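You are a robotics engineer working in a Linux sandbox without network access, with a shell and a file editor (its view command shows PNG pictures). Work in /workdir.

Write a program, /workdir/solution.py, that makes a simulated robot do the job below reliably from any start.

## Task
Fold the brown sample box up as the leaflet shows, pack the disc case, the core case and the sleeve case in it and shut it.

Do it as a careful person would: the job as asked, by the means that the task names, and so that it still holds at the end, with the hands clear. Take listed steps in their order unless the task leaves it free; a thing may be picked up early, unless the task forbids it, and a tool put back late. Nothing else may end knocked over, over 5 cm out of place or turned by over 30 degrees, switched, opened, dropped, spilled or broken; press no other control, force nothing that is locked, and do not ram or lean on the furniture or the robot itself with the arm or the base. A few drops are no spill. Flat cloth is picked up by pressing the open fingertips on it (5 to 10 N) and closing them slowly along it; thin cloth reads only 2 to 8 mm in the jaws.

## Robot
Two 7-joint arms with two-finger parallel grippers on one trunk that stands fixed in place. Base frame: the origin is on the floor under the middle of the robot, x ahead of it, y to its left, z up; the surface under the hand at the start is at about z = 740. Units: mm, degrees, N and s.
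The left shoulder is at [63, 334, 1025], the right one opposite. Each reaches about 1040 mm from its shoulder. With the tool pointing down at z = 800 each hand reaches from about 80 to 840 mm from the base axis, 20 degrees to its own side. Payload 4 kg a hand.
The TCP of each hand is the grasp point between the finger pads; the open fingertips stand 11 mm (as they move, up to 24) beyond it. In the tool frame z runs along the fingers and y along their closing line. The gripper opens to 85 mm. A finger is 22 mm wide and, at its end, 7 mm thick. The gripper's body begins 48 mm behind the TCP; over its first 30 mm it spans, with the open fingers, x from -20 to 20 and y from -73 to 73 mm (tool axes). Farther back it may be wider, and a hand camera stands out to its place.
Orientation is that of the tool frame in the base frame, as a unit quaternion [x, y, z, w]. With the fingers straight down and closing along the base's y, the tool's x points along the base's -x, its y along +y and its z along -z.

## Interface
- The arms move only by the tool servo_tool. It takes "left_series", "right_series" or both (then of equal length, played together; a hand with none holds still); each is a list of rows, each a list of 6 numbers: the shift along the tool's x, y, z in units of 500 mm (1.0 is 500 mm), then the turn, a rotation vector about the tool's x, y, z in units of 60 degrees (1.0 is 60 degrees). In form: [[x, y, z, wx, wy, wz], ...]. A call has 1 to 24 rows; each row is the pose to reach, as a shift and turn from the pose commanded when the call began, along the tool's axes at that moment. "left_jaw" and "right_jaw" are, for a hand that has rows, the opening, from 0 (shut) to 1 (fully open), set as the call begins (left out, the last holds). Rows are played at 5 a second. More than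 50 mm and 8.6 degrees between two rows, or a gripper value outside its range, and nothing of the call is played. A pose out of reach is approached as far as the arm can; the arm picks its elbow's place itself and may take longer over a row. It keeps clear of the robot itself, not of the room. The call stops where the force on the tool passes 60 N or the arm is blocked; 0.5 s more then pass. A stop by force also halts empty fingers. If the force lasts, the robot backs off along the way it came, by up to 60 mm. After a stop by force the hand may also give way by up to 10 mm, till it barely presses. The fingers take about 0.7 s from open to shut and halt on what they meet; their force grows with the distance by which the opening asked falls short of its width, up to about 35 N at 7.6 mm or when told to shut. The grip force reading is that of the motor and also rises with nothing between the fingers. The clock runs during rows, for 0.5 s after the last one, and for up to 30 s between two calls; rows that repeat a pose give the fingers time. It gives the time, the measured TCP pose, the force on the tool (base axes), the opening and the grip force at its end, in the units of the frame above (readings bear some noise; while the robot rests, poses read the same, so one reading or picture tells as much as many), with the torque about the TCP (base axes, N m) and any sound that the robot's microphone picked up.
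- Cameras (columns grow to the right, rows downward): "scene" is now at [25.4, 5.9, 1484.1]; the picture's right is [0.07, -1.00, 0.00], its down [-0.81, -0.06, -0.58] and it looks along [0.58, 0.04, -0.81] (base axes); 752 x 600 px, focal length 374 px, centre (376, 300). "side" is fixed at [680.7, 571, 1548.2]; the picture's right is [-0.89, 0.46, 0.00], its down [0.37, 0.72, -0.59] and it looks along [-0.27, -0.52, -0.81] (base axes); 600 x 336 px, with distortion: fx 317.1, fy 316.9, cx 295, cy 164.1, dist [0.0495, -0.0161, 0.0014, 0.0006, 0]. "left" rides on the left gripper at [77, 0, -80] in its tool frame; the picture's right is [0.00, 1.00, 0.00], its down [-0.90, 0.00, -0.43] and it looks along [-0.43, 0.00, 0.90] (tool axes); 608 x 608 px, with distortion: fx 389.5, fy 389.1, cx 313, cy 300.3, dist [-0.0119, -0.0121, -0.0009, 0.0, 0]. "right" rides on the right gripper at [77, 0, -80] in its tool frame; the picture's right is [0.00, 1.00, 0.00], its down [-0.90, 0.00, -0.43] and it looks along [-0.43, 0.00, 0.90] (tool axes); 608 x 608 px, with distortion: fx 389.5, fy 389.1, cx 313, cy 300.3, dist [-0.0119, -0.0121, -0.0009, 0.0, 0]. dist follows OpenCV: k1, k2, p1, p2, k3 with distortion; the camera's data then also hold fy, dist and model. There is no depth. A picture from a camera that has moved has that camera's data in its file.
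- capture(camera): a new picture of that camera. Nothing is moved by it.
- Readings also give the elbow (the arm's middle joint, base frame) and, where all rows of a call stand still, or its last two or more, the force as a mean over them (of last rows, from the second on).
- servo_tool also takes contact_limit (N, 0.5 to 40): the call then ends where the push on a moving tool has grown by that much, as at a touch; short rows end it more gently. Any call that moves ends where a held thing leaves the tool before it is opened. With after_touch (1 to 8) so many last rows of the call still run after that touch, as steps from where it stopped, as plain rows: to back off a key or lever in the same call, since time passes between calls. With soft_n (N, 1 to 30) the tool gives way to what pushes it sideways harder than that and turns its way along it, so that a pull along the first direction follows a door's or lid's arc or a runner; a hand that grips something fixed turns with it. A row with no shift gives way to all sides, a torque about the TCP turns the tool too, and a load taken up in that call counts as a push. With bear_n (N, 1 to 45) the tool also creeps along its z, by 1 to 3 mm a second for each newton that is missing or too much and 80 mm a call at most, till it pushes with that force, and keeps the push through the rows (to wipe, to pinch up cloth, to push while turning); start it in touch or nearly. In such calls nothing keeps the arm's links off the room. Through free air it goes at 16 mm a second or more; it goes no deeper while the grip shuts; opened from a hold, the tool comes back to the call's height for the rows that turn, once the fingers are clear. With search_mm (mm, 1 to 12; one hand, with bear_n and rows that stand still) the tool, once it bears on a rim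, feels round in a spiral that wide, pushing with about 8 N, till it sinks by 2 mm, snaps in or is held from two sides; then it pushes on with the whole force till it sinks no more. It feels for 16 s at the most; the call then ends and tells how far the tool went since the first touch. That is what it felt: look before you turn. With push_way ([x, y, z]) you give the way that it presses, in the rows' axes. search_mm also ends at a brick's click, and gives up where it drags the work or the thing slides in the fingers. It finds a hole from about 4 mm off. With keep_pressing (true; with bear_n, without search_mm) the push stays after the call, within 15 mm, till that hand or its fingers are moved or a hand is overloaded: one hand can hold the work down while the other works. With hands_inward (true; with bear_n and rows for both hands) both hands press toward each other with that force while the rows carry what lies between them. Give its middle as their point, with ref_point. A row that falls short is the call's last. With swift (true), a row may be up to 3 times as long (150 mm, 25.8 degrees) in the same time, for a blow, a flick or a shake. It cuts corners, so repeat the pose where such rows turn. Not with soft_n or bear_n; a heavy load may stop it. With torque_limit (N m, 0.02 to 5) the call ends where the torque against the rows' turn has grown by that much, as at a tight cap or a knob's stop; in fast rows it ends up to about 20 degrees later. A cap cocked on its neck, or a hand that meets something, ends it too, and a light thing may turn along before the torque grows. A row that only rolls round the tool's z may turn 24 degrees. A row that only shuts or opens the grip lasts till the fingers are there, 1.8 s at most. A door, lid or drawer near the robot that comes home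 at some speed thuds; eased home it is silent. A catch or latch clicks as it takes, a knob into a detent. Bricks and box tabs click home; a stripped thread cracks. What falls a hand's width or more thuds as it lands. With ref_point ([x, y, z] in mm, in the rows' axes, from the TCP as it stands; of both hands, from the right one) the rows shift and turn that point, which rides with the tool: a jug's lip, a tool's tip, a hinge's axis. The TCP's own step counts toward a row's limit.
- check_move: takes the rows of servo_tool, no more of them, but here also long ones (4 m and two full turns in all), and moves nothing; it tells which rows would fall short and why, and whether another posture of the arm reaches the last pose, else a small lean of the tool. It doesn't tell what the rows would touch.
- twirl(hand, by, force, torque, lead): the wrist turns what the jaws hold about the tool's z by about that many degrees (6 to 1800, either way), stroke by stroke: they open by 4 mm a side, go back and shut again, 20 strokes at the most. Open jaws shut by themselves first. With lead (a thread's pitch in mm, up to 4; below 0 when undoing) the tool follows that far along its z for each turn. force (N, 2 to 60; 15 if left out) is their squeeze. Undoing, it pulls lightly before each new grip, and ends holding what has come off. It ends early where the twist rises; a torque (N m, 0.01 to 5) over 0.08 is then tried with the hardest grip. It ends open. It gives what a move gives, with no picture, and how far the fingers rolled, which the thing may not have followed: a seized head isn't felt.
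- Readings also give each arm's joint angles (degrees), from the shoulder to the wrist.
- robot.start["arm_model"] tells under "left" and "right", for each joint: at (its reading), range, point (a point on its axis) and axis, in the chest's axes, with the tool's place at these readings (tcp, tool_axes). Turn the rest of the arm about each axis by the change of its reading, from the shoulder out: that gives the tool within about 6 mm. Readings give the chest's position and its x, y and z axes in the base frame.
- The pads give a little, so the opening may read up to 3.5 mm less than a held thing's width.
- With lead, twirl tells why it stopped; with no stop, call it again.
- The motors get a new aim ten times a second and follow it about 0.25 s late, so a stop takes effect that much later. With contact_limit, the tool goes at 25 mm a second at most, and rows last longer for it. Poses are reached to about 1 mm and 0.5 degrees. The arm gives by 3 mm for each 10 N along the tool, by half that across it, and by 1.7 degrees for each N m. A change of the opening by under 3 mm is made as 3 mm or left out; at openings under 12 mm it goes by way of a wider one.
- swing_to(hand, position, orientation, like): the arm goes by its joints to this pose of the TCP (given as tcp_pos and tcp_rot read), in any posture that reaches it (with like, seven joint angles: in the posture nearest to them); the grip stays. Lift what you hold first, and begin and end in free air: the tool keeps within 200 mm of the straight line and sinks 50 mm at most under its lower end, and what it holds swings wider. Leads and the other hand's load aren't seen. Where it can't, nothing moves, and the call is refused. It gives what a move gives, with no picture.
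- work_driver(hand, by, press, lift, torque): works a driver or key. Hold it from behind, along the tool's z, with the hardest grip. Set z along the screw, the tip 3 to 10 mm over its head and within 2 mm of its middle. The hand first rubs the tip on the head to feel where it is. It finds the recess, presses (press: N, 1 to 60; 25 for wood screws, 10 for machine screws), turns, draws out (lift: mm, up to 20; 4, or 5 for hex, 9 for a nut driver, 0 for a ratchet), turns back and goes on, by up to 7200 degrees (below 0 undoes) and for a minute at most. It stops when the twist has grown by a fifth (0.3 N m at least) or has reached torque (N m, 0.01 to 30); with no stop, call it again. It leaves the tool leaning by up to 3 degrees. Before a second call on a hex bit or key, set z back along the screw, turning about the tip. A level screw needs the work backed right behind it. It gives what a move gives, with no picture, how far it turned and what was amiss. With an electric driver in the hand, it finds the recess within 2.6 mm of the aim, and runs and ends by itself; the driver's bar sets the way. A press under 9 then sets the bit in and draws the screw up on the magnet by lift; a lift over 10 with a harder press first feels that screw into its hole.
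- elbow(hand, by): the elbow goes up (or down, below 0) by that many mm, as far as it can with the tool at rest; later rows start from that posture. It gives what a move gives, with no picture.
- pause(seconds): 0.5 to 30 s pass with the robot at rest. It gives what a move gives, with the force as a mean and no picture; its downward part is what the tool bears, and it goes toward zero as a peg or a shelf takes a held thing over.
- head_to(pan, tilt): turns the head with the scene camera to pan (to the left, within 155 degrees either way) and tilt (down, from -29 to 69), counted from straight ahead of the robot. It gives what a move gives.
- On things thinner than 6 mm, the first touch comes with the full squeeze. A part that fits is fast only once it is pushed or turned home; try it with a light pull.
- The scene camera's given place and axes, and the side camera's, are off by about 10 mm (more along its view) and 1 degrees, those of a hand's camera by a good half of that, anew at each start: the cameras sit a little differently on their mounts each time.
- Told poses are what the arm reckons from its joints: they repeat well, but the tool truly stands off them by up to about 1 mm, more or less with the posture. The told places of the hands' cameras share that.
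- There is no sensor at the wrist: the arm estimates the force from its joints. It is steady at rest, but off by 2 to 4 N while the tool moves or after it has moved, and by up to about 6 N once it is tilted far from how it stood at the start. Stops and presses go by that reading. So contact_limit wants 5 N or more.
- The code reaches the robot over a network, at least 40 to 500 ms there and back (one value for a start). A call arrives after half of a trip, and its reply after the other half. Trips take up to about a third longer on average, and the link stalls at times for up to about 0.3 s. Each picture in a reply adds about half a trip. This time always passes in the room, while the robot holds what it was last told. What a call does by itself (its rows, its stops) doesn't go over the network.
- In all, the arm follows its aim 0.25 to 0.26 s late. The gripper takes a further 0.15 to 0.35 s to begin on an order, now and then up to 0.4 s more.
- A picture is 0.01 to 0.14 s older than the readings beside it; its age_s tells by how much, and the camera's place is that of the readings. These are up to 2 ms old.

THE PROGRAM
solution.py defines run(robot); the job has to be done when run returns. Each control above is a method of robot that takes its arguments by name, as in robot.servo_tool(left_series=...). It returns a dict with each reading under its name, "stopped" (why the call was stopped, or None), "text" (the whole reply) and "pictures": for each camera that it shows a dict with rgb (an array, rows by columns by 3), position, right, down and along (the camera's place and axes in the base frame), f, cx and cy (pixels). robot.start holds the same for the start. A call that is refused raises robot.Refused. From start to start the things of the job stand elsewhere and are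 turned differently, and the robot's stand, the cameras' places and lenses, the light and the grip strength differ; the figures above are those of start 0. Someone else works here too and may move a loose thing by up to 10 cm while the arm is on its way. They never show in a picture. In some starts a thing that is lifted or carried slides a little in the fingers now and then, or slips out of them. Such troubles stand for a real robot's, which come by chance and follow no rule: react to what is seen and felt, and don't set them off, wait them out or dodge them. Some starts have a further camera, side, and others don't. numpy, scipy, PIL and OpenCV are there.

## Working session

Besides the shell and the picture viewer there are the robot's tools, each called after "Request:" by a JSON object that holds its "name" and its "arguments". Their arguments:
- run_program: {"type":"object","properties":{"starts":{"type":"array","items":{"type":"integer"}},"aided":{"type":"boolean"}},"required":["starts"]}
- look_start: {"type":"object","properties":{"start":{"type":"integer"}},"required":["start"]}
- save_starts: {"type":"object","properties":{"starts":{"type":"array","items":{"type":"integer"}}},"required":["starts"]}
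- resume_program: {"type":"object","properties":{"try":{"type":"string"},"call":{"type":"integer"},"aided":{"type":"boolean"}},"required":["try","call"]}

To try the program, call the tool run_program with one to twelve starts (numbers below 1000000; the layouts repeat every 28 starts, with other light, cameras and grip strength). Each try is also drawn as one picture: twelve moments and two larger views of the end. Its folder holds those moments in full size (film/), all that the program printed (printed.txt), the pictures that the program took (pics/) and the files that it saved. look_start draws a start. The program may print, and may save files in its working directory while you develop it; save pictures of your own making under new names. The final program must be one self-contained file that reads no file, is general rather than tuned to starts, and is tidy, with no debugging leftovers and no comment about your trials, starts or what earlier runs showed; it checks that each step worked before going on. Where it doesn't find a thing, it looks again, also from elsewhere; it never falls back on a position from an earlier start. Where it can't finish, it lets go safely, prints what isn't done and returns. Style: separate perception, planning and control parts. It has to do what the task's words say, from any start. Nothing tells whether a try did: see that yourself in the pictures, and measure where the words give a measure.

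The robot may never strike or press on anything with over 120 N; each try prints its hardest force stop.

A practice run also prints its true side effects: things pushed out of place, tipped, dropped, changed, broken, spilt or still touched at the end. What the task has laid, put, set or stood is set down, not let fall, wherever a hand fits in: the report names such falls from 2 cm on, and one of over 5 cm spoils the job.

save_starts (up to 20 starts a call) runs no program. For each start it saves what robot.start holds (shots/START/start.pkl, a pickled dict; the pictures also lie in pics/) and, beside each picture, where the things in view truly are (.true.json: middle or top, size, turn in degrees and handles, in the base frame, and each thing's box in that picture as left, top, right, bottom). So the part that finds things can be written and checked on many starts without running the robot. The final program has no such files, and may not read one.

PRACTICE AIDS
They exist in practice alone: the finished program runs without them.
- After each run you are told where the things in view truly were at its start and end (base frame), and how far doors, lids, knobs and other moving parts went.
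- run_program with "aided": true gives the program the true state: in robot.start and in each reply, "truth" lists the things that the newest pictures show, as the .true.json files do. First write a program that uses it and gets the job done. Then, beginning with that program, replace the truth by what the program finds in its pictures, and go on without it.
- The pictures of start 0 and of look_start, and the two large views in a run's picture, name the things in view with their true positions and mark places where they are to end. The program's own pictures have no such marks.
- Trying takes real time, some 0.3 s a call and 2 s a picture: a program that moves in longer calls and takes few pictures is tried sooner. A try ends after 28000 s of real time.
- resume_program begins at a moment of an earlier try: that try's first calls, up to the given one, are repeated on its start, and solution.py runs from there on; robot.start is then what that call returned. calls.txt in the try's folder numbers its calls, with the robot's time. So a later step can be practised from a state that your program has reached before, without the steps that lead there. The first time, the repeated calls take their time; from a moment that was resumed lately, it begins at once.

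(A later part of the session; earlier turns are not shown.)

```bash
cd /workdir; ls; ls dev src runs; cat src/p0_head.py
```

```text
dev
pics
runs
shots
solution.py
src
start0
dev:
c1.py
e1.py
e2.py
e3.py
e4.py
e5.py
e6.py
e7.py
f1.py
f2.py
f3.py
fitk.py
g1.py
g2.py
g3.py
g4.py
g5.py
g6.py
g7.py
last.sh
lib0.py
lib1.py
lib2.py
mont.py
ortho.py

runs:
003_start16
004_start16
005_start26
006_start26
007_start26
008_start26
009_start26
010_start26
011_start26
012_start26
013_start26
014_start26
015_start21
016_start21
017_start21
018_start21
019_start21
020_start21
021_start21
022_start21
023_start21
024_start21
025_start21
026_start21
027_start21
028_start21
029_start21
030_start21
031_start21
032_start21
033_start21
034_start21

src:
p0_head.py
"""Folds the sample box, packs the three cases in it and shuts it.

The file has four parts: geometry, perception, planning and control. The job
itself, step by step, comes last. Units are mm, degrees, N and s.

The box frame has its origin on the table under the middle of the box's base,
x across the box and y from the front wall towards the lid.
"""
import itertools
import re
from collections import namedtuple

import cv2
import numpy as np
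from scipy.optimize import least_squares
from scipy.spatial.transform import Rotation

# =============================================================================
# Geometry
# =============================================================================

X, Y, Z = np.eye(3)
HANDS = ("left", "right")
inv = np.linalg.inv
norm = np.linalg.norm


def sind(a):
    return np.sin(np.radians(a))


def cosd(a):
    return np.cos(np.radians(a))


def wrap(a):
    return (a + 180) % 360 - 180


def toward(azimuth):
    return np.array([cosd(azimuth), sind(azimuth), 0.0])


def azimuth_of(v):
    return np.degrees(np.arctan2(v[1], v[0]))


def turn(vector):
    """The rotation matrix of a rotation vector in degrees."""
    return cv2.Rodrigues(np.radians(np.asarray(vector, float)))[0]


def turn_vector(R):
    return Rotation.from_matrix(R).as_rotvec(degrees=True)


def pose(position=(0, 0, 0), R=np.eye(3)):
    M = np.eye(4)
    M[:3, :3], M[:3, 3] = R, position
    return M


def shifted(M, shift):
    return pose(shift) @ M


def raised(M, height):
    return pose(height * Z) @ M


def apply(M, points):
    return np.asarray(points, float) @ M[:3, :3].T + M[:3, 3]


def blend(A, B, t):
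    swing = turn_vector(B[:3, :3] @ A[:3, :3].T)
    return pose(A[:3, 3] + (B - A)[:3, 3] * t, turn(swing * t) @ A[:3, :3])


def flat_pose(x, y, z, yaw):
    return pose([x, y, z], turn(yaw * Z))


def yaw_of(M):
    return azimuth_of(M[:3, 0])


def span(first, last, step):
    """Evenly spaced values from first to last, no more than step apart."""
    return np.linspace(first, last, int(np.ceil(abs(last - first) / step)) + 1)
```

```bash
cd /workdir/dev; cat lib2.py; cat f2.py
```

```text
import numpy as np, cv2, json, pickle
from scipy.spatial.transform import Rotation as Rot
from scipy.spatial import cKDTree
np.set_printoptions(precision=1,suppress=True,linewidth=160)
H=('left','right'); UP=np.array([0,0,1.]); TIP=23.7
LOG=open('log.txt','w'); _print=print
def print(*a): _print(*a,file=LOG,flush=True)
def unit(v):
    v=np.asarray(v,float); return v/np.linalg.norm(v)
def frame(z,x):
    z=unit(z); x=np.asarray(x,float); x=unit(x-z*(x@z)); return np.column_stack([x,np.cross(z,x),z])
def rot(axis,deg): return Rot.from_rotvec(unit(axis)*deg,degrees=True).as_matrix()
def T(p,R=np.eye(3)):
    M=np.eye(4); M[:3,:3]=R; M[:3,3]=p; return M
sh=T
inv=np.linalg.inv
def rv(R): return Rot.from_matrix(R).as_rotvec(degrees=True)
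def sind(a): return np.sin(np.radians(a))
def cosd(a): return np.cos(np.radians(a))
def wrap(a): return (a+180)%360-180
def az(a): return np.array([cosd(a),sind(a),0])
def lerp(A,B,t):
    return T(A[:3,3]+(B[:3,3]-A[:3,3])*t, A[:3,:3]@Rot.from_rotvec(rv(A[:3,:3].T@B[:3,:3])*t,degrees=True).as_matrix())
def tilt_of(R):
    z=-R[:,2]; a=np.cross(UP,z); n=np.linalg.norm(a)
    return a/n*np.degrees(np.arctan2(n,z[2])) if n>1e-9 else np.zeros(3)
def att(cam,lean=0,toward=0):
    "tool attitude: camera side at azimuth cam, wrist leaning by lean toward azimuth toward"
    return rot(np.cross(UP,az(toward)),lean)@frame(-UP,az(cam))
def tipat(p,R,off=(0,0,TIP)): return T(np.array(p,float)-R@np.array(off,float),R)
def lookpose(target,along,dist,xhint):
    along=unit(along); R=frame(along,xhint)@rot([0,1,0],25.5)
    return T(np.array(target)-along*dist-R@np.array([77,0,-80.]),R)
BASE={'left':np.array([60,330.]),'right':np.array([60,-330.])}
def bearing(h,M):
    d=(M@[0,0,-310,1])[:2]-BASE[h]; return np.degrees(np.arctan2(d[1],d[0]))
def heading(M):
    x=Rot.from_rotvec(-tilt_of(M[:3,:3]),degrees=True).apply(M[:3,0]); return np.degrees(np.arctan2(x[1],x[0]))
def jaw_tip(w):
    "how far the tips stand beyond the TCP at opening w"
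    return TIP-57.15+np.sqrt(57.15**2-(w/2-6.0)**2) if w>12 else TIP
def hand_points(w):
    P=[]; t=jaw_tip(w)
    def box(x0,x1,y0,y1,z0,z1):
        g=np.stack(np.meshgrid(*[np.linspace(a,b,max(2,int(abs(b-a)/6)+1)) for a,b in ((x0,x1),(y0,y1),(z0,z1))]),-1).reshape(-1,3); P.append(g)
    def cyl(r,z0,z1):
        for z in np.arange(z0,z1+1,7): P.append(np.array([[r*cosd(a),r*sind(a),z] for a in range(0,360,10)]))
    for s in (1,-1):
        box(-11,11,s*w/2,s*(w/2+6.5),t-37,t); box(-8,8,s*w/2,s*(w/2+13),t-40,t-6)
        a=np.array([w/2+30,t-50]); c=np.array([63+w/85*10,-62-w/85*14])
        for k in np.linspace(0,1,9):
            y,z=a+(c-a)*k; box(-14,14,s*(y-8),s*y,z-3,z+3)
            y,z=np.array([w/2+14,t-40])*(1-k)+a*k; box(-14,14,s*(y-4),s*y,z,z+1)
            y,z=np.array([w/2+6,t-44])*(1-k)+np.array([13,-78])*k; box(-20,20,s*(y-6),s*(y+6),z-3,z+3)
    box(-20,20,-43,43,-95,-60); box(-20,20,-20,20,-60,-48); cyl(38,-140,-80); cyl(46,-350,-140)
    box(-58,-38,-16,16,-112,-72); box(62,96,-17,17,-100,-66); box(40,85,-46,46,-170,-138)
    return np.vstack(P)
_HP={}
def cloud(M,w):
    k=round(w)
    if k not in _HP: _HP[k]=hand_points(k)
    return _HP[k]@M[:3,:3].T+M[:3,3]
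def gap(A,wa,B,wb): return cKDTree(cloud(A,wa)).query(cloud(B,wb)[::2],distance_upper_bound=60)[0].min()
class Bot:
    def __init__(s,robot):
        s.r=robot; s.last=robot.start; s.cmd={h:s.meas(h) for h in H}; s.jaw={h:s.last[h+'_opening'] for h in H}
    def meas(s,h):
        return T(s.last[h+'_tcp_pos'],Rot.from_quat(s.last[h+'_tcp_rot']).as_matrix())
    def force(s,h): return np.array(s.last[h+'_contact_force'])
    def play(s,rows,jaw={},**kw):
        n=len(list(rows.values())[0]); s.jaw.update(jaw)
        g=min(gap(rows.get('left',[s.cmd['left']]*n)[i],s.jaw['left'],rows.get('right',[s.cmd['right']]*n)[i],s.jaw['right']) for i in sorted({*range(0,n,4),n-1}))
        if g<10: print('!! hand gap %.0f'%g,'t',s.last['time'])
        for i in range(0,n,24):
            a={}
            for h,L in rows.items():
                I=inv(s.cmd[h]); a[h+'_series']=[list((I@M)[:3,3]/500)+list(rv((I@M)[:3,:3])/60) for M in L[i:i+24]]
                if h in jaw and i==0: a[h+'_jaw']=float(np.clip(jaw[h]/85,0,1))
            s.last=s.r.servo_tool(**a,**kw)
            for h,L in rows.items(): s.cmd[h]=L[i:i+24][-1]
            for l in s.last['text'].split('\n'):
                if not l.startswith(('time','left_','right_','chest','head','joints','left joints','right joints')): print('!!',s.last['time'],l[:200])
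            for h in H:
                if s.last['stopped'] or h+' hand out of reach' in s.last['text']: s.cmd[h]=s.meas(h)
            if s.last['stopped'] and 'held thing' in s.last['stopped']:
                import re
                k=i+int(re.search(r'row (\d+)',s.last['stopped']).group(1))-1
                return s.move(step=30,opts=kw,**{h:L[min(k,n-1):] for h,L in rows.items()})
            if s.last['stopped']:
                if 'contact_limit' not in kw: print('STOPPED',s.last['stopped'])
                break
        return s.last
    def move(s,step=40,ang=8,jaw={},hold=0,opts={},**paths):
        paths={h:([p] if isinstance(p,np.ndarray) else list(p)) for h,p in paths.items()}
        cur={h:s.cmd[h] for h in paths}; rows={h:[] for h in paths}
        for k in range(len(list(paths.values())[0])):
            n=1
            for h in paths:
                A,B=cur[h],paths[h][k]
                n=max(n,int(np.ceil(np.linalg.norm(A[:3,3]-B[:3,3])/step)),int(np.ceil(np.linalg.norm(rv(A[:3,:3].T@B[:3,:3]))/ang)))
            for h in paths:
                rows[h]+=[lerp(cur[h],paths[h][k],(i+1)/n) for i in range(n)]; cur[h]=paths[h][k]
        for h in paths: rows[h]+=[rows[h][-1]]*hold
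        return s.play(rows,jaw,**opts)
    def go(s,h,P,jaw=None,**k): return s.move(**{h:P},jaw={} if jaw is None else {h:jaw},**k)
    def travel(s,h,M,z=860,jaw=None):
        "up, across while turning the wrist the way its joint allows, and down"
        A=s.cmd[h]; q7=s.last[h+'_joint angles'][6]*(-1 if h=='left' else 1)
        a0=heading(A); r0=a0-bearing(h,A); r0=q7+wrap(r0-q7)
        r1=wrap(heading(M)-bearing(h,M)); d=r1-r0+bearing(h,M)-bearing(h,A)
        A2=A.copy(); A2[2,3]=max(z,A[2,3]) if A[2,3]<z else A[2,3]; M2=M.copy(); M2[2,3]=max(z,M[2,3])
        t0,t1=tilt_of(A[:3,:3]),tilt_of(M[:3,:3]); n=int(abs(d)/7+np.linalg.norm(t1-t0)/7)+1
        P=[A2] if A2[2,3]>A[2,3]+1 else []
        P+=[T(A2[:3,3]+(M2-A2)[:3,3]*k,Rot.from_rotvec(t0+(t1-t0)*k,degrees=True).as_matrix()@frame(-UP,az(a0+d*k))) for k in np.arange(1,n+1)/n]
        if M2[2,3]>M[2,3]+1: P.append(M)
        return s.go(h,P,jaw)
    def do(s,name,**kw):
        r=getattr(s.r,name)(**kw)
        if 'left_tcp_pos' in r: s.last=r
        return r
    def rep(s,h,tag='',B=None,q=False):
        M=s.meas(h); B=np.eye(4) if B is None else B; I=inv(B)
        e=np.linalg.norm(rv(M[:3,:3]@s.cmd[h][:3,:3].T))
        print(tag,h[0],s.last['time'],'tip',(I@M@sh([0,0,TIP]))[:3,3],'err',I[:3,:3]@(M-s.cmd[h])[:3,3],'R%.1f'%e if e>1 else '','F',I[:3,:3]@s.force(h),s.last[h+'_opening'] or '',np.round(s.last[h+'_joint angles']).astype(int) if q else '')
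    def truth(s,cams=('scene',),show=True,tag=''):
        th={}
        for c in cams:
            r=s.r.capture(camera=c)
            for t in r['truth']: th[t['name'].replace('brown sample box','').strip() or 'box']=t
        if show: print('  T',tag,' '.join('%s=%.0f'%(ABBR[k],th[k]['now']) for k in ABBR if k in th and abs(th[k]['now'])>0.7), [th['box'][k] for k in ('centre','yaw','tilt')] if 'box' in th else None)
        return th
ABBR={'right side':'RS','left side':'LS','right front ear':'RF','left front ear':'LF','right back ear':'RB','left back ear':'LB','front wall':'FW','wall top':'TOP','inner wall':'IN','back wall':'BW','lid':'LID','lid flap':'FLAP','right lid wing':'RW','left lid wing':'LW'}
def boxframe(t): return T([t['centre'][0],t['centre'][1],740],rot([0,0,1],t['yaw']))
def finger(B,o,out,u,w,lean=0,face='x-'):
    out=unit(out); z=-(sind(lean)*out+cosd(lean)*UP); n=-cosd(lean)*out+sind(lean)*UP
    x={'x-':-n,'x+':n,'y+':np.cross(n,z),'y-':np.cross(z,n)}[face]
    half=11 if face[0]=='x' else 6.3
    return B@tipat(np.array([o[0],o[1],0])+u*out+w*UP-half*n,frame(z,x))
def arcpt(a,r): return r*cosd(a)+1.5*sind(a), 1.5+r*sind(a)-1.5*cosd(a)
X=np.array([1.,0,0]); Y=np.array([0,1.,0])
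def hold(b,h,B,x,y,toward,lean=18,force=42,z=3):
    R=att(toward,lean,toward)
    M=B@tipat([x,y,z+11*sind(lean)*.7],R)
    b.travel(h,M@sh([0,0,-25]),jaw=0); b.go(h,[M@sh([0,0,-3]),M@sh([0,0,force/2.2])],step=8,hold=1); b.rep(h,'hold',B,1)
    return M
def unhold(b,h,M): b.go(h,[M@sh([0,0,-15]),sh([0,0,70])@M@sh([0,0,-15])],step=25)
def lift(b,h,B,o,out,L,N,face,top=55,step=4):
    F=lambda u,w: finger(B,o,out,u,w,0,face)
    mv=lambda P,**k: b.go(h,P,**k)
    b.travel(h,F(L+6,25),jaw=0); mv([F(L+6,4),F(L+6,-1)],step=8)
    ru,rw=L-N/1.45,L-N/2.2
    mv(F(ru,-1),step=5,hold=0); b.rep(h,' in',B,1)
    mv([F(ru*cosd(a),rw*sind(a)+1) for a in range(5,top+1,10)],step=step); b.rep(h,' up',B)
    mv([F(L*cosd(top)+4,L*sind(top)+2),F(L+6,L*sind(top)+8)],step=8)
def shove(b,h,B,o,out,L,top,face,lo=20,dwell=0):
    F=lambda u,w: finger(B,o,out,u,w,0,face)
    mv=lambda P,**k: b.go(h,P,**k)
    def P(a):
        u,w=arcpt(a,L)
        if a<90: return F(u,max(w-11,1.5))
        return F(*arcpt(a,L-11))
    mv([F(L+6,2)]+[P(a) for a in list(range(lo,top,10))+[top]],step=8,hold=1)
    if dwell: b.do('pause',seconds=dwell)
    b.rep(h,' top %d'%top,B)
    mv([P(a) for a in range(top-15,59,-15)]+[F(L*.5+8,60)],step=12)
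def park(b,h,B,x=0):
    s=1 if h=='right' else -1
    b.travel(h,T([400,-s*300,900],att(-s*60)))
def frame_now(b,tag=''): return boxframe(b.truth(tag=tag)['box'])
def sides(b):
    B=frame_now(b)
    M=hold(b,'left',B,-50,-20,180)
    lift(b,'right',B,[101.5,0],X,41,20,'x+'); shove(b,'right',B,[101.5,0],X,41,156,'x+',dwell=12)
    park(b,'right',B); unhold(b,'left',M); park(b,'left',B)
    B=frame_now(b)
    M=hold(b,'right',B,50,20,30)
    lift(b,'left',B,[-101.5,0],-X,41,20,'x-'); shove(b,'left',B,[-101.5,0],-X,41,156,'x-',dwell=12)
    park(b,'left',B); unhold(b,'right',M)
def ear(b,h,B,sx,sy,top=135):
    R=att(90*sy)
    P=lambda a,z=10,r=38: B@tipat([sx*(103-r*sind(a)),sy*(58.2+r*cosd(a)),z],R)
    b.travel(h,P(-45,60),z=830,jaw=0); b.go(h,[P(a) for a in list(range(-45,top,15))+[top]],step=12,hold=1); b.rep(h,' ear',B,1)
    b.go(h,[P(a) for a in range(top-20,40,-20)]+[P(40,70)],step=20)
def ears(b):
    B=frame_now(b)
    M=hold(b,'right',B,0,40,90,25,25)
    for sx in (1,-1): ear(b,'left',B,sx,-1)
    park(b,'left',B); unhold(b,'right',M); park(b,'right',B); B=frame_now(b)
    M=hold(b,'left',B,0,-40,270,25,25)
    for sx in (1,-1): ear(b,'right',B,sx,1)
    park(b,'right',B); unhold(b,'left',M); park(b,'left',B); b.truth()
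def chain(phi,beta,s):
    d=lambda a: np.array([-cosd(a),sind(a)]); a=phi+beta
    return np.array([0,1.5])+41.1*d(phi)+6.7*d(phi+beta/2)+s*d(a)+1.5*np.array([-sind(a),-cosd(a)])
def ease(b,h,M,force=20): b.go(h,sh([0,0,-force/2.2*.6])@M@sh([0,0,force/2.2*.4]),step=8)
def front(b):
    B=frame_now(b); h='left'
    M=hold(b,'right',B,0,48,90,28,45)
    lift(b,h,B,[0,-108],-Y,42,22,'x-',top=60); ease(b,'right',M)
    shove(b,h,B,[0,-108],-Y,42,150,'x-',dwell=2); B=frame_now(b)
    def G(phi,lean,s=18):
        a=90+lean; d=np.array([-cosd(a),sind(a)]); k=np.array([0,1.5])+47.8*np.array([-cosd(phi),sind(phi)])+s*d
        return B@tipat([0,-61.7+k[0],k[1]],att(180,lean,90))
    b.travel(h,sh([0,0,35])@G(0,0),jaw=36,z=810); b.go(h,G(0,0),step=12); b.go(h,G(0,0),jaw=0,hold=3); b.rep(h,' pinch',B)
    b.go(h,[G(a,a/4) for a in range(10,81,10)],step=6,hold=5); b.rep(h,' raised',B,1); b.truth()
    b.go(h,[G(65,15),G(50,12)],step=10); b.go(h,G(50,12),jaw=38,hold=2); b.go(h,G(50,12)@sh([0,0,-35])); b.truth()
def lock(b):
    B=frame_now(b); h='left'
    def S(p,z,lean,w):
        "inner corner of the outer finger at p,z"
        R=att(180,lean,270); n=np.array([0,cosd(lean),sind(lean)])
        return B@tipat(np.array([-35,-61.7+p,z])+n*w/2,R,(0,0,jaw_tip(w)))
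    def W(phi,lean,s=35,w=25): return S(-s*cosd(phi)-1.5*sind(phi),1.5+s*sind(phi)-1.5*cosd(phi),lean,w)
    b.go(h,[S(-80,85,30,25),S(-75,35,56,25),W(50,56),W(66,54)],step=12,jaw=25)
    b.go(h,[W(88,32),W(90,15),W(90,0,30),S(-1.5,16,0,25)],step=4,ang=5,hold=1); b.rep(h,' down3',B)
    b.go(h,S(-1.5,9,0,10),jaw=0,step=4,hold=4); b.rep(h,' shut',B); b.truth()
    b.go(h,S(-1.5,9,0,14),jaw=14,step=4,hold=2); b.rep(h,' 14',B); b.truth()
    Pr=lambda z,y=-55: B@tipat([72,y,z],att(90,20,350))
    b.go('right',[sh([0,0,30])@b.cmd['right'],Pr(70,10),Pr(58)]); print('== above',b.last['time'])
    b.go('right',[Pr(50),Pr(29,-51)],step=4,hold=1); b.rep('right',' press',B,1); b.truth()
    for d in (3,6,9,12):
        b.go(h,S(-1.5-d,9,0,14),step=1.5,hold=1); b.rep(h,' out',B); b.rep('right','   ',B); b.truth()
    b.go(h,S(-1.5,9,0,10),jaw=0,step=4,hold=3); b.rep(h,' shut',B); b.truth()
    b.go('right',Pr(75)); b.truth()
    b.go(h,S(-1.5,11,0,9),jaw=50,hold=3); b.truth()
    b.go('right',Pr(120,100)); b.go(h,S(-1.5,80,0,9)); park(b,h,B); park(b,'right',B); b.truth()
def run(robot):
    b=Bot(robot)
    for st in STAGES:
        st(b); print('==',st.__name__,b.last['time'])
```

```bash
cd /workdir/dev; for f in g1 g2 g3 g4 g6 g7; do echo "#### $f"; cat $f.py; done; cat fitk.py ortho.py last.sh
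```

```text
#### g1
def lock2(b):
    B=T([450,50,740],rot([0,0,1],173)); h='left'
    def S(p,z,lean,w):
        R=att(180,lean,270); n=np.array([0,cosd(lean),sind(lean)])
        return B@tipat(np.array([-35,-61.7+p,z])+n*w/2,R,(0,0,jaw_tip(w)))
    Pr=lambda z,y=-55: B@tipat([72,y,z],att(90,20,350))
    b.go('right',[Pr(50),Pr(29,-53)],step=4,hold=1); b.rep('right',' press',B,1); b.rep(h,'',B); b.truth()
    b.go(h,S(-1.5,9,0,12),jaw=11,step=4,hold=3); b.rep(h,' 11',B); b.rep('right','',B); b.truth()
    b.go(h,S(-1.5,9,0,10),jaw=0,step=4,hold=3); b.rep(h,' shut',B); b.rep('right','',B); b.truth()
    b.go('right',Pr(75)); b.truth()
    b.go(h,S(-1.5,11,0,9),jaw=50,hold=3); b.truth()
    b.go('right',Pr(120,100)); b.go(h,S(-1.5,80,0,9)); park(b,h,B); park(b,'right',B); b.truth()
#### g2
def flatten(b,h,B,o,out,L,face,top=170,dwell=0,lo=20):
    F=lambda u,w: finger(B,o,out,u,w,0,face)
    def P(a):
        u,w=arcpt(a,L)
        if a<90: return F(u,max(w-11,1.5))
        return F(*arcpt(a,L-11))
    b.go(h,[F(L+6,2)]+[P(a) for a in list(range(lo,top,10))+[top]],step=8,hold=1)
    if dwell: b.do('pause',seconds=dwell)
    b.rep(h,' top %d'%top,B); b.truth()
    b.go(h,[P(a) for a in range(top-15,59,-15)]+[F(L*.5+8,60)],step=12)
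def wings(b):
    B=frame_now(b)
    M=hold(b,'left',B,-40,170,200)
    lift(b,'right',B,[97,170],X,32,20,'x+'); flatten(b,'right',B,[97,170],X,32,'x+',top=180,dwell=5)
    park(b,'right',B); unhold(b,'left',M); park(b,'left',B)
    B=frame_now(b)
    M=hold(b,'right',B,40,170,30)
    lift(b,'left',B,[-97,170],-X,32,20,'x-'); flatten(b,'left',B,[-97,170],-X,32,'x-',top=180,dwell=5)
    park(b,'left',B); unhold(b,'right',M); park(b,'right',B)
def flap(b):
    B=frame_now(b)
    M=hold(b,'left',B,0,125,270,25,48)
    lift(b,'right',B,[0,215.7],Y,32,30,'x-'); b.truth(); flatten(b,'right',B,[0,215.7],Y,32,'x-',top=180,dwell=5)
    park(b,'right',B); unhold(b,'left',M); park(b,'left',B); b.truth()
#### g3
def lift(b,h,B,o,out,L,N,face,top=55,step=4,dz=0):
    F=lambda u,w: finger(B,o,out,u,w,0,face)
    mv=lambda P,**k: b.go(h,P,**k)
    b.travel(h,F(L+6,25),jaw=0); mv([F(L+6,4),F(L+6,-1),F(L,-2)],step=8)
    ru,rw=L-N/1.45,L-N/2.2
    mv(F(ru,-1+dz),step=5,hold=0); b.rep(h,' in',B,1)
    mv([F(ru*cosd(a),rw*sind(a)+1+dz) for a in range(5,top+1,10)],step=step); b.rep(h,' up',B)
    mv([F(L*cosd(top)+4,L*sind(top)+2),F(L+6,L*sind(top)+8)],step=8)
def wing2(b):
    B=frame_now(b)
    M=hold(b,'right',B,30,170,30,25,35)
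    lift(b,'left',B,[-97,170],-X,32,20,'x-',dz=-7); flatten(b,'left',B,[-97,170],-X,32,'x-',top=180,dwell=5)
    park(b,'left',B); unhold(b,'right',M); park(b,'right',B)
def lid(b):
    B=frame_now(b); h='right'
    M=hold(b,'left',B,0,-20,270,20,25)
    F=lambda u,w: finger(B,[0,61.7],Y,u,w,0,'x-')
    L=155.5
    b.travel(h,F(L+8,45),jaw=0); b.go(h,[F(L+8,4),F(L+6,-1)],step=8); b.go(h,F(L-7,-1),step=4); b.rep(h,' in',B,1)
    for A in (range(3,20,3),range(20,41,4),range(44,61,4)):
        b.go(h,[F((L-7)*cosd(a),(L-5)*sind(a)-6*a/60) for a in A],step=10); b.rep(h,' up',B); b.truth(('scene','right'))
    b.go(h,[F((L-11)*cosd(a),(L-11)*sind(a)) for a in range(65,101,5)],step=12); b.rep(h,' up',B); b.truth(('scene','left'))
    b.go(h,[F((L-11)*cosd(a),(L-11)*sind(a)) for a in range(95,30,-5)],step=12); b.go(h,F(L+10,150)); b.truth(('scene','left'))
#### g4
def lidframe(B,bw,lid): return B@T([0,61.7,1.5],rot(X,bw))@T([0,40.9,0],rot(X,lid))
def back(b):
    B=frame_now(b); h='right'
    b.go('left',sh([0,0,15])@b.cmd['left']@sh([0,0,-15]))
    M=hold(b,'left',B,-55,0,200,15,25)
    G=lambda bw,lid: lidframe(B,bw,lid)@tipat([94,58,12],att(90,25,90))
    b.travel(h,G(1,13)@sh([0,0,-45]),jaw=26,z=900); b.go(h,G(1,13),step=12); b.go(h,G(1,13),jaw=0,hold=4); b.rep(h,' pinch',B,1); b.truth()
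    b.go(h,[G(a,13*(1-a/90)) for a in range(5,46,5)],step=10); b.rep(h,' 45',B,1); b.truth()
    b.go(h,[G(a,13*(1-a/90)) for a in range(50,96,5)],step=10); b.do('pause',seconds=10); b.rep(h,' 95',B,1); b.truth()
    b.go(h,[G(a,0) for a in range(90,54,-5)],step=10); b.go(h,G(55,0),jaw=26,hold=3); b.go(h,G(55,0)@sh([0,0,-50])); b.truth()
    unhold(b,'left',M); b.truth()
def shut(b):
    th=b.truth(); B=boxframe(th['box']); h='right'; bw0=th['back wall']['now']
    M=B@tipat([-103,-15,44.5],att(180,25,180))
    b.travel('left',sh([0,0,30])@M,jaw=0); b.go('left',[sh([0,0,4])@M,sh([0,0,-9])@M],step=5,hold=1); b.rep('left','hold',B,1); b.truth()
    R=att(90)
    def P(bw,lid,r=100):
        q=(lidframe(np.eye(4),bw,lid)@[30,r,-1.5,1])[:3]
        if bw+lid<90:
            c=(lidframe(np.eye(4),bw,lid)@[30,114.6,-1.5,1])[:3]; q=np.array([30,c[1],c[2]-14])
        return B@tipat(q+[0,11,0],R)
    b.travel(h,sh(B[:3,1]*20)@P(bw0,0),jaw=0,z=950)
    b.go(h,[P(a,0) for a in np.linspace(bw0,90,8)]+[P(90,a) for a in range(5,41,5)],step=10); b.rep(h,' 40',B,1); b.truth(('scene','left'))
    b.go(h,[P(90,a) for a in range(45,66,5)],step=8); b.rep(h,' 65',B,1); b.truth(('scene','left'))
    b.go('left',[sh([0,0,8])@M,sh([0,0,8])@M@sh([0,0,-40])],step=10); b.truth(('scene','left'))
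    for A in ((70,75),(80,85),(90,),(94,),(98,)):
        b.go(h,[P(90,a) for a in A],step=5,hold=1); b.rep(h,' %d'%A[-1],B); b.truth(('scene','left'))
    b.go(h,sh([0,0,25])@b.cmd[h],step=5); b.truth(('scene','left')); b.go(h,sh([0,0,80])@b.cmd[h]); b.do('pause',seconds=5); b.truth(('scene','left','right'))
#### g6
def wings(b):
    B=frame_now(b)
    M=hold(b,'left',B,-50,170,200,22,48)
    lift(b,'right',B,[97,170],X,32,20,'x+'); flatten(b,'right',B,[97,170],X,32,'x+',top=180,dwell=1)
    park(b,'right',B); unhold(b,'left',M); park(b,'left',B)
    B=frame_now(b)
    M=hold(b,'right',B,30,170,30,25,35)
    lift(b,'left',B,[-97,170],-X,32,20,'x-',dz=-7); flatten(b,'left',B,[-97,170],-X,32,'x-',top=182,dwell=1)
    park(b,'left',B); unhold(b,'right',M); park(b,'right',B)
def flap(b):
    B=frame_now(b)
    M=hold(b,'left',B,0,122,270,28,48)
    lift(b,'right',B,[0,215.7],Y,32,30,'x-'); flatten(b,'right',B,[0,215.7],Y,32,'x-',top=160)
    park(b,'right',B); unhold(b,'left',M); b.truth()
def back(b):
    B=frame_now(b); h='right'
    M=hold(b,'left',B,-30,0,250,20,20)
    G=lambda bw,lid: lidframe(B,bw,lid)@tipat([95,62,12],rot(Y,-7)@att(90,28,90))
    b.travel(h,G(0,0)@sh([0,0,-45]),jaw=26,z=900); b.go(h,G(0,0),step=12); b.go(h,G(0,0),jaw=0,hold=4); b.rep(h,' pinch',B,1); b.truth()
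    b.go(h,[G(a,0) for a in range(5,61,5)],step=10,hold=5); b.rep(h,' 60',B,1); b.truth()
    b.go(h,[G(a,0) for a in range(55,29,-5)],step=10); b.go(h,G(30,0),jaw=26,hold=3); b.go(h,G(30,0)@sh([0,0,-50])); b.truth()
    unhold(b,'left',M); b.truth()
def shut(b):
    th=b.truth(); B=boxframe(th['box']); h='right'; bw0=th['back wall']['now']; l0=th['lid']['now']
    M=B@tipat([0,-50.5,48],att(270,20,270),(-11,0,TIP))
    b.travel('left',sh([0,0,30])@M,jaw=0); b.go('left',[sh([0,0,4])@M,sh([0,0,-8])@M],step=5,hold=1); b.rep('left','hold',B,1); b.truth()
    R=att(90,15,90)
    def P(bw,lid,r=80):
        q=(lidframe(np.eye(4),bw,lid)@[0,r,-1.5,1])[:3]
        if bw+lid<100:
            c=(lidframe(np.eye(4),bw,lid)@[0,114.6,-1.5,1])[:3]; q=np.array([0,c[1]-5,c[2]-18])
        return B@tipat(q,R,(-11,0,TIP))
    b.travel(h,sh(B[:3,1]*25)@P(bw0,l0),jaw=0,z=950)
    b.go(h,[P(a,l0) for a in np.linspace(bw0,90,10)]+[P(90,a) for a in range(15,41,5)],step=10); b.rep(h,' 40',B,1); b.truth(('scene','left'))
    for A in ((45,50,55,60),(65,70),(74,),(78,)):
        b.go(h,[P(90,a) for a in A],step=5,hold=1,opts=dict(contact_limit=15)); b.rep(h,' %d'%A[-1],B); b.rep('left','   ',B); b.truth(('scene','left'))
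    b.go('left',[sh([0,0,5])@M,sh([0,0,30])@sh(-B[:3,1]*80)@M],step=10); b.truth(('scene','left'))
    for A in ((85,),(90,),(94,),(98,)):
        b.go(h,[P(90,a) for a in A],step=5,hold=1); b.rep(h,' %d'%A[-1],B); b.truth(('scene','left'))
    b.go(h,sh([0,0,25])@b.cmd[h],step=5); b.truth(('scene','left')); b.go(h,sh([0,0,80])@b.cmd[h]); b.do('pause',seconds=5); b.truth(('scene','left','right'))
#### g7
def flap(b):
    B=frame_now(b)
    M=hold(b,'left',B,0,122,270,28,48)
    lift(b,'right',B,[0,215.7],Y,32,30,'x-'); flatten(b,'right',B,[0,215.7],Y,32,'x-',top=108)
    park(b,'right',B); unhold(b,'left',M); b.truth()
def lidpt(bw,lid,s,d=-1.5): return (lidframe(np.eye(4),bw,lid)@[0,s,d,1])[:3]
def shut(b):
    th=b.truth(); B=boxframe(th['box']); h='right'; bw0=th['back wall']['now']; l0=th.get('lid',{'now':2})['now']
    M=B@tipat([0,-54,47],att(270,20,270),(-11,0,TIP))
    b.travel('left',sh([0,0,30])@M,jaw=0); b.go('left',[sh([0,0,4])@M,sh([0,0,-9])@M],step=5,hold=1); b.rep('left','hold',B,1)
    W=60; G=dict(contact_limit=15)
    def hand(q,lam,out=0):
        "q: the front finger's tip corner (pad side if out=0)"
        R=att(180,lam,90); n=np.array([0,cosd(lam),-sind(lam)])
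        return B@tipat(q+n*(W/2+out),R,(0,0,jaw_tip(W)))
    def P(bw,lid):
        a=bw+lid; lam=40; u=np.array([0,sind(lam),cosd(lam)])
        if a<=60: return hand(lidpt(bw,lid,114.6)-15*u,lam,13)
        r=np.interp(a,[60,70,110,140],[100,100,85,58])
        return hand(lidpt(bw,lid,r),lam,np.interp(a,[60,75,135,145],[11,7,6.5,0]))
    b.travel(h,sh(B[:3,1]*30)@P(bw0,l0),jaw=W,z=950)
    b.go(h,[P(a,l0) for a in np.linspace(bw0,90,12)],step=10); b.rep(h,' up',B,1); b.truth(('scene','left'))
    b.go(h,[P(90,a) for a in range(5,46,5)],step=10); b.rep(h,' 45',B,1); b.truth(('scene','left'))
    def Q(lid):
        "back finger's corner on the back wall"
        t=90-lid; lam=t+16; k=(W*cosd(lam)-2)/cosd(t)
        k=(W*cosd(lam)-1.5+1.5*sind(t))/cosd(t)
        return hand(lidpt(90,lid,k),lam)
    Rf=att(270,12,270)
    def F(lid,flap,s=23):
        p=(lidframe(np.eye(4),90,lid)@T([0,113.1,0],rot(X,flap))@[0,s,-1.5,1])[:3]
        return B@tipat(p,Rf,(-11,0,TIP))
    b.go('left',[sh([0,0,6])@M,sh([0,0,12])@sh(-B[:3,1]*45)@M,sh(-B[:3,1]*35)@F(64,30)],step=12); b.truth(('scene','left'))
    b.go(h,[P(90,50),P(90,55),Q(60),Q(64)],step=5,hold=1,opts=G); b.rep(h,' 64',B); b.truth(('scene','left'))
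    b.go('left',[F(64,a) for a in range(30,71,10)],step=8,hold=1); b.rep('left',' 70',B); b.truth(('scene','left'))
    b.go('left',[F(64,a) for a in range(80,113,8)],step=4,hold=1); b.rep('left',' 112',B); b.rep(h,'    ',B); b.truth(('scene','left'))
    for lid,fl,s in ((70,114,23),(76,114,21),(80,110,14)):
        b.move(left=F(lid,fl,s),right=Q(lid),step=4,hold=1,opts=G); b.rep('left',' %d'%lid,B); b.rep(h,'    ',B); b.truth(('scene','left'))
    b.go('left',sh([0,0,25])@sh(-B[:3,1]*60)@b.cmd['left'],step=10); b.truth(('scene','left'))
    for lid in (86,92,98,104):
        b.go(h,Q(lid),step=4,hold=1); b.rep(h,' %d'%lid,B); b.truth(('scene','left'))
    b.do('pause',seconds=10)
    b.go(h,sh([0,0,25])@sh(B[:3,1]*10)@b.cmd[h],step=4); b.truth(('scene','left')); b.go(h,sh([0,0,80])@b.cmd[h]); b.truth(('scene','left')); b.do('pause',seconds=20); b.truth(('scene','left','right'))
import pickle,numpy as np,glob
from scipy.spatial.transform import Rotation as Rot
from scipy.optimize import least_squares
np.set_printoptions(precision=2,suppress=True,linewidth=160)
D,am,ch=pickle.load(open(sorted(glob.glob('runs/*/comp.pkl'))[-1],'rb'))
def chain(h,q):
    m=am[h]; R=np.eye(3); t=np.zeros(3); P=[];A=[]
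    for p,a,q0,qq in zip(m['point'],m['axis'],m['at'],q):
        p=R@np.array(p)+t; a=R@np.array(a); P.append(p);A.append(a)
        Q=Rot.from_rotvec(a*(qq-q0),degrees=True).as_matrix(); R=Q@R; t=Q@(t-p)+p
    return np.array(P)+ch,np.array(A),R@np.array(m['tcp'])+t+ch
rows=[]
for d in D:
    P,A,tcp=chain(d['h'],d['q']); J=np.vstack([np.cross(A,tcp-P).T,A.T])
    e=np.r_[(d['meas']-d['cmd'])[:3,3],Rot.from_matrix(d['meas'][:3,:3]@d['cmd'][:3,:3].T).as_rotvec()]
    w=np.r_[d['F'],d['Tq']*1000]; rows.append((J,w,e,d))
def res(c): return np.concatenate([((J*c/1e6)@(J.T@w)-e)*[1,1,1,300,300,300] for J,w,e,d in rows if d['tag']=='p'])
r=least_squares(res,np.ones(7),loss='soft_l1'); print('K Nm/rad',1000/r.x,'rms',np.sqrt((res(r.x).reshape(-1,6)**2).mean(0)))
for J,w,e,d in rows[:18]+rows[36:45]: print(d['h'][0],d['tag'],w[:3],e[:3],np.degrees(e[3:]),((J*r.x/1e6)@(J.T@w))[:3])
print('-----')
def model(c,J,w,d):
    R=d['meas'][:3,:3]; e=(J*c[:7]/1e6)@(J.T@w)
    e[:3]+=R@(np.array([c[7],c[7],c[8]])*(R.T@w[:3])); e[3:]+=c[9]/1e6*w[3:]
    return e
def res(c): return np.concatenate([(model(c,J,w,d)-e)*[1,1,1,300,300,300] for J,w,e,d in rows if d['tag']=='p'])
r=least_squares(res,np.ones(10)*.3,loss='soft_l1'); print('K',1000/r.x[:7],r.x[7:],'rms',np.sqrt((res(r.x).reshape(-1,6)**2).mean(0)))
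for J,w,e,d in rows[1:8]+rows[19:26]+rows[55:62]: print(d['h'][0],w[:3],w[3:]/1000,e[:3],model(r.x,J,w,d)[:3])
import numpy as np, cv2, json
from PIL import Image
def load(f):
    c=json.load(open(f[:-4]+'.json')); c['rgb']=np.array(Image.open(f).convert('RGB')); return c
def project(c,P):
    d=np.asarray(P,float)-np.array(c['position'])
    z=d@np.array(c['along']); x=d@np.array(c['right'])/z; y=d@np.array(c['down'])/z
    if 'dist' in c:
        k1,k2,p1,p2,k3=c['dist']; r2=x*x+y*y; g=1+k1*r2+k2*r2*r2+k3*r2**3
        x,y=x*g+2*p1*x*y+p2*(r2+2*x*x), y*g+p1*(r2+2*y*y)+2*p2*x*y
    return np.stack([c['cx']+c['f']*x,c['cy']+c.get('fy',c['f'])*y],-1)
def ortho(c,o,yaw,x0,x1,y0,y1,s,z=743):
    a=np.radians(yaw); X,Y=np.meshgrid(np.arange(x0,x1,1/s),np.arange(y1,y0,-1/s))
    P=np.stack([o[0]+X*np.cos(a)-Y*np.sin(a),o[1]+X*np.sin(a)+Y*np.cos(a),X*0+z],-1)
    uv=project(c,P).astype(np.float32)
    return cv2.remap(c['rgb'],uv[...,0],uv[...,1],cv2.INTER_CUBIC)
d=$(ls -d /workdir/runs/* | tail -1); echo $d; find $d -name log.txt | xargs cat | sed 's/  */ /g; s/\[ /[/g; s/ \]/]/g; s/RS=8[89] //; s/LS=8[89] //; s/FW=89 //; s/TOP=80 //; s/IN=99 //; s/[RL]F=90 //g; s/[RL]B=8[12] //g' | grep -v "stops so far" | cut -c1-200
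```

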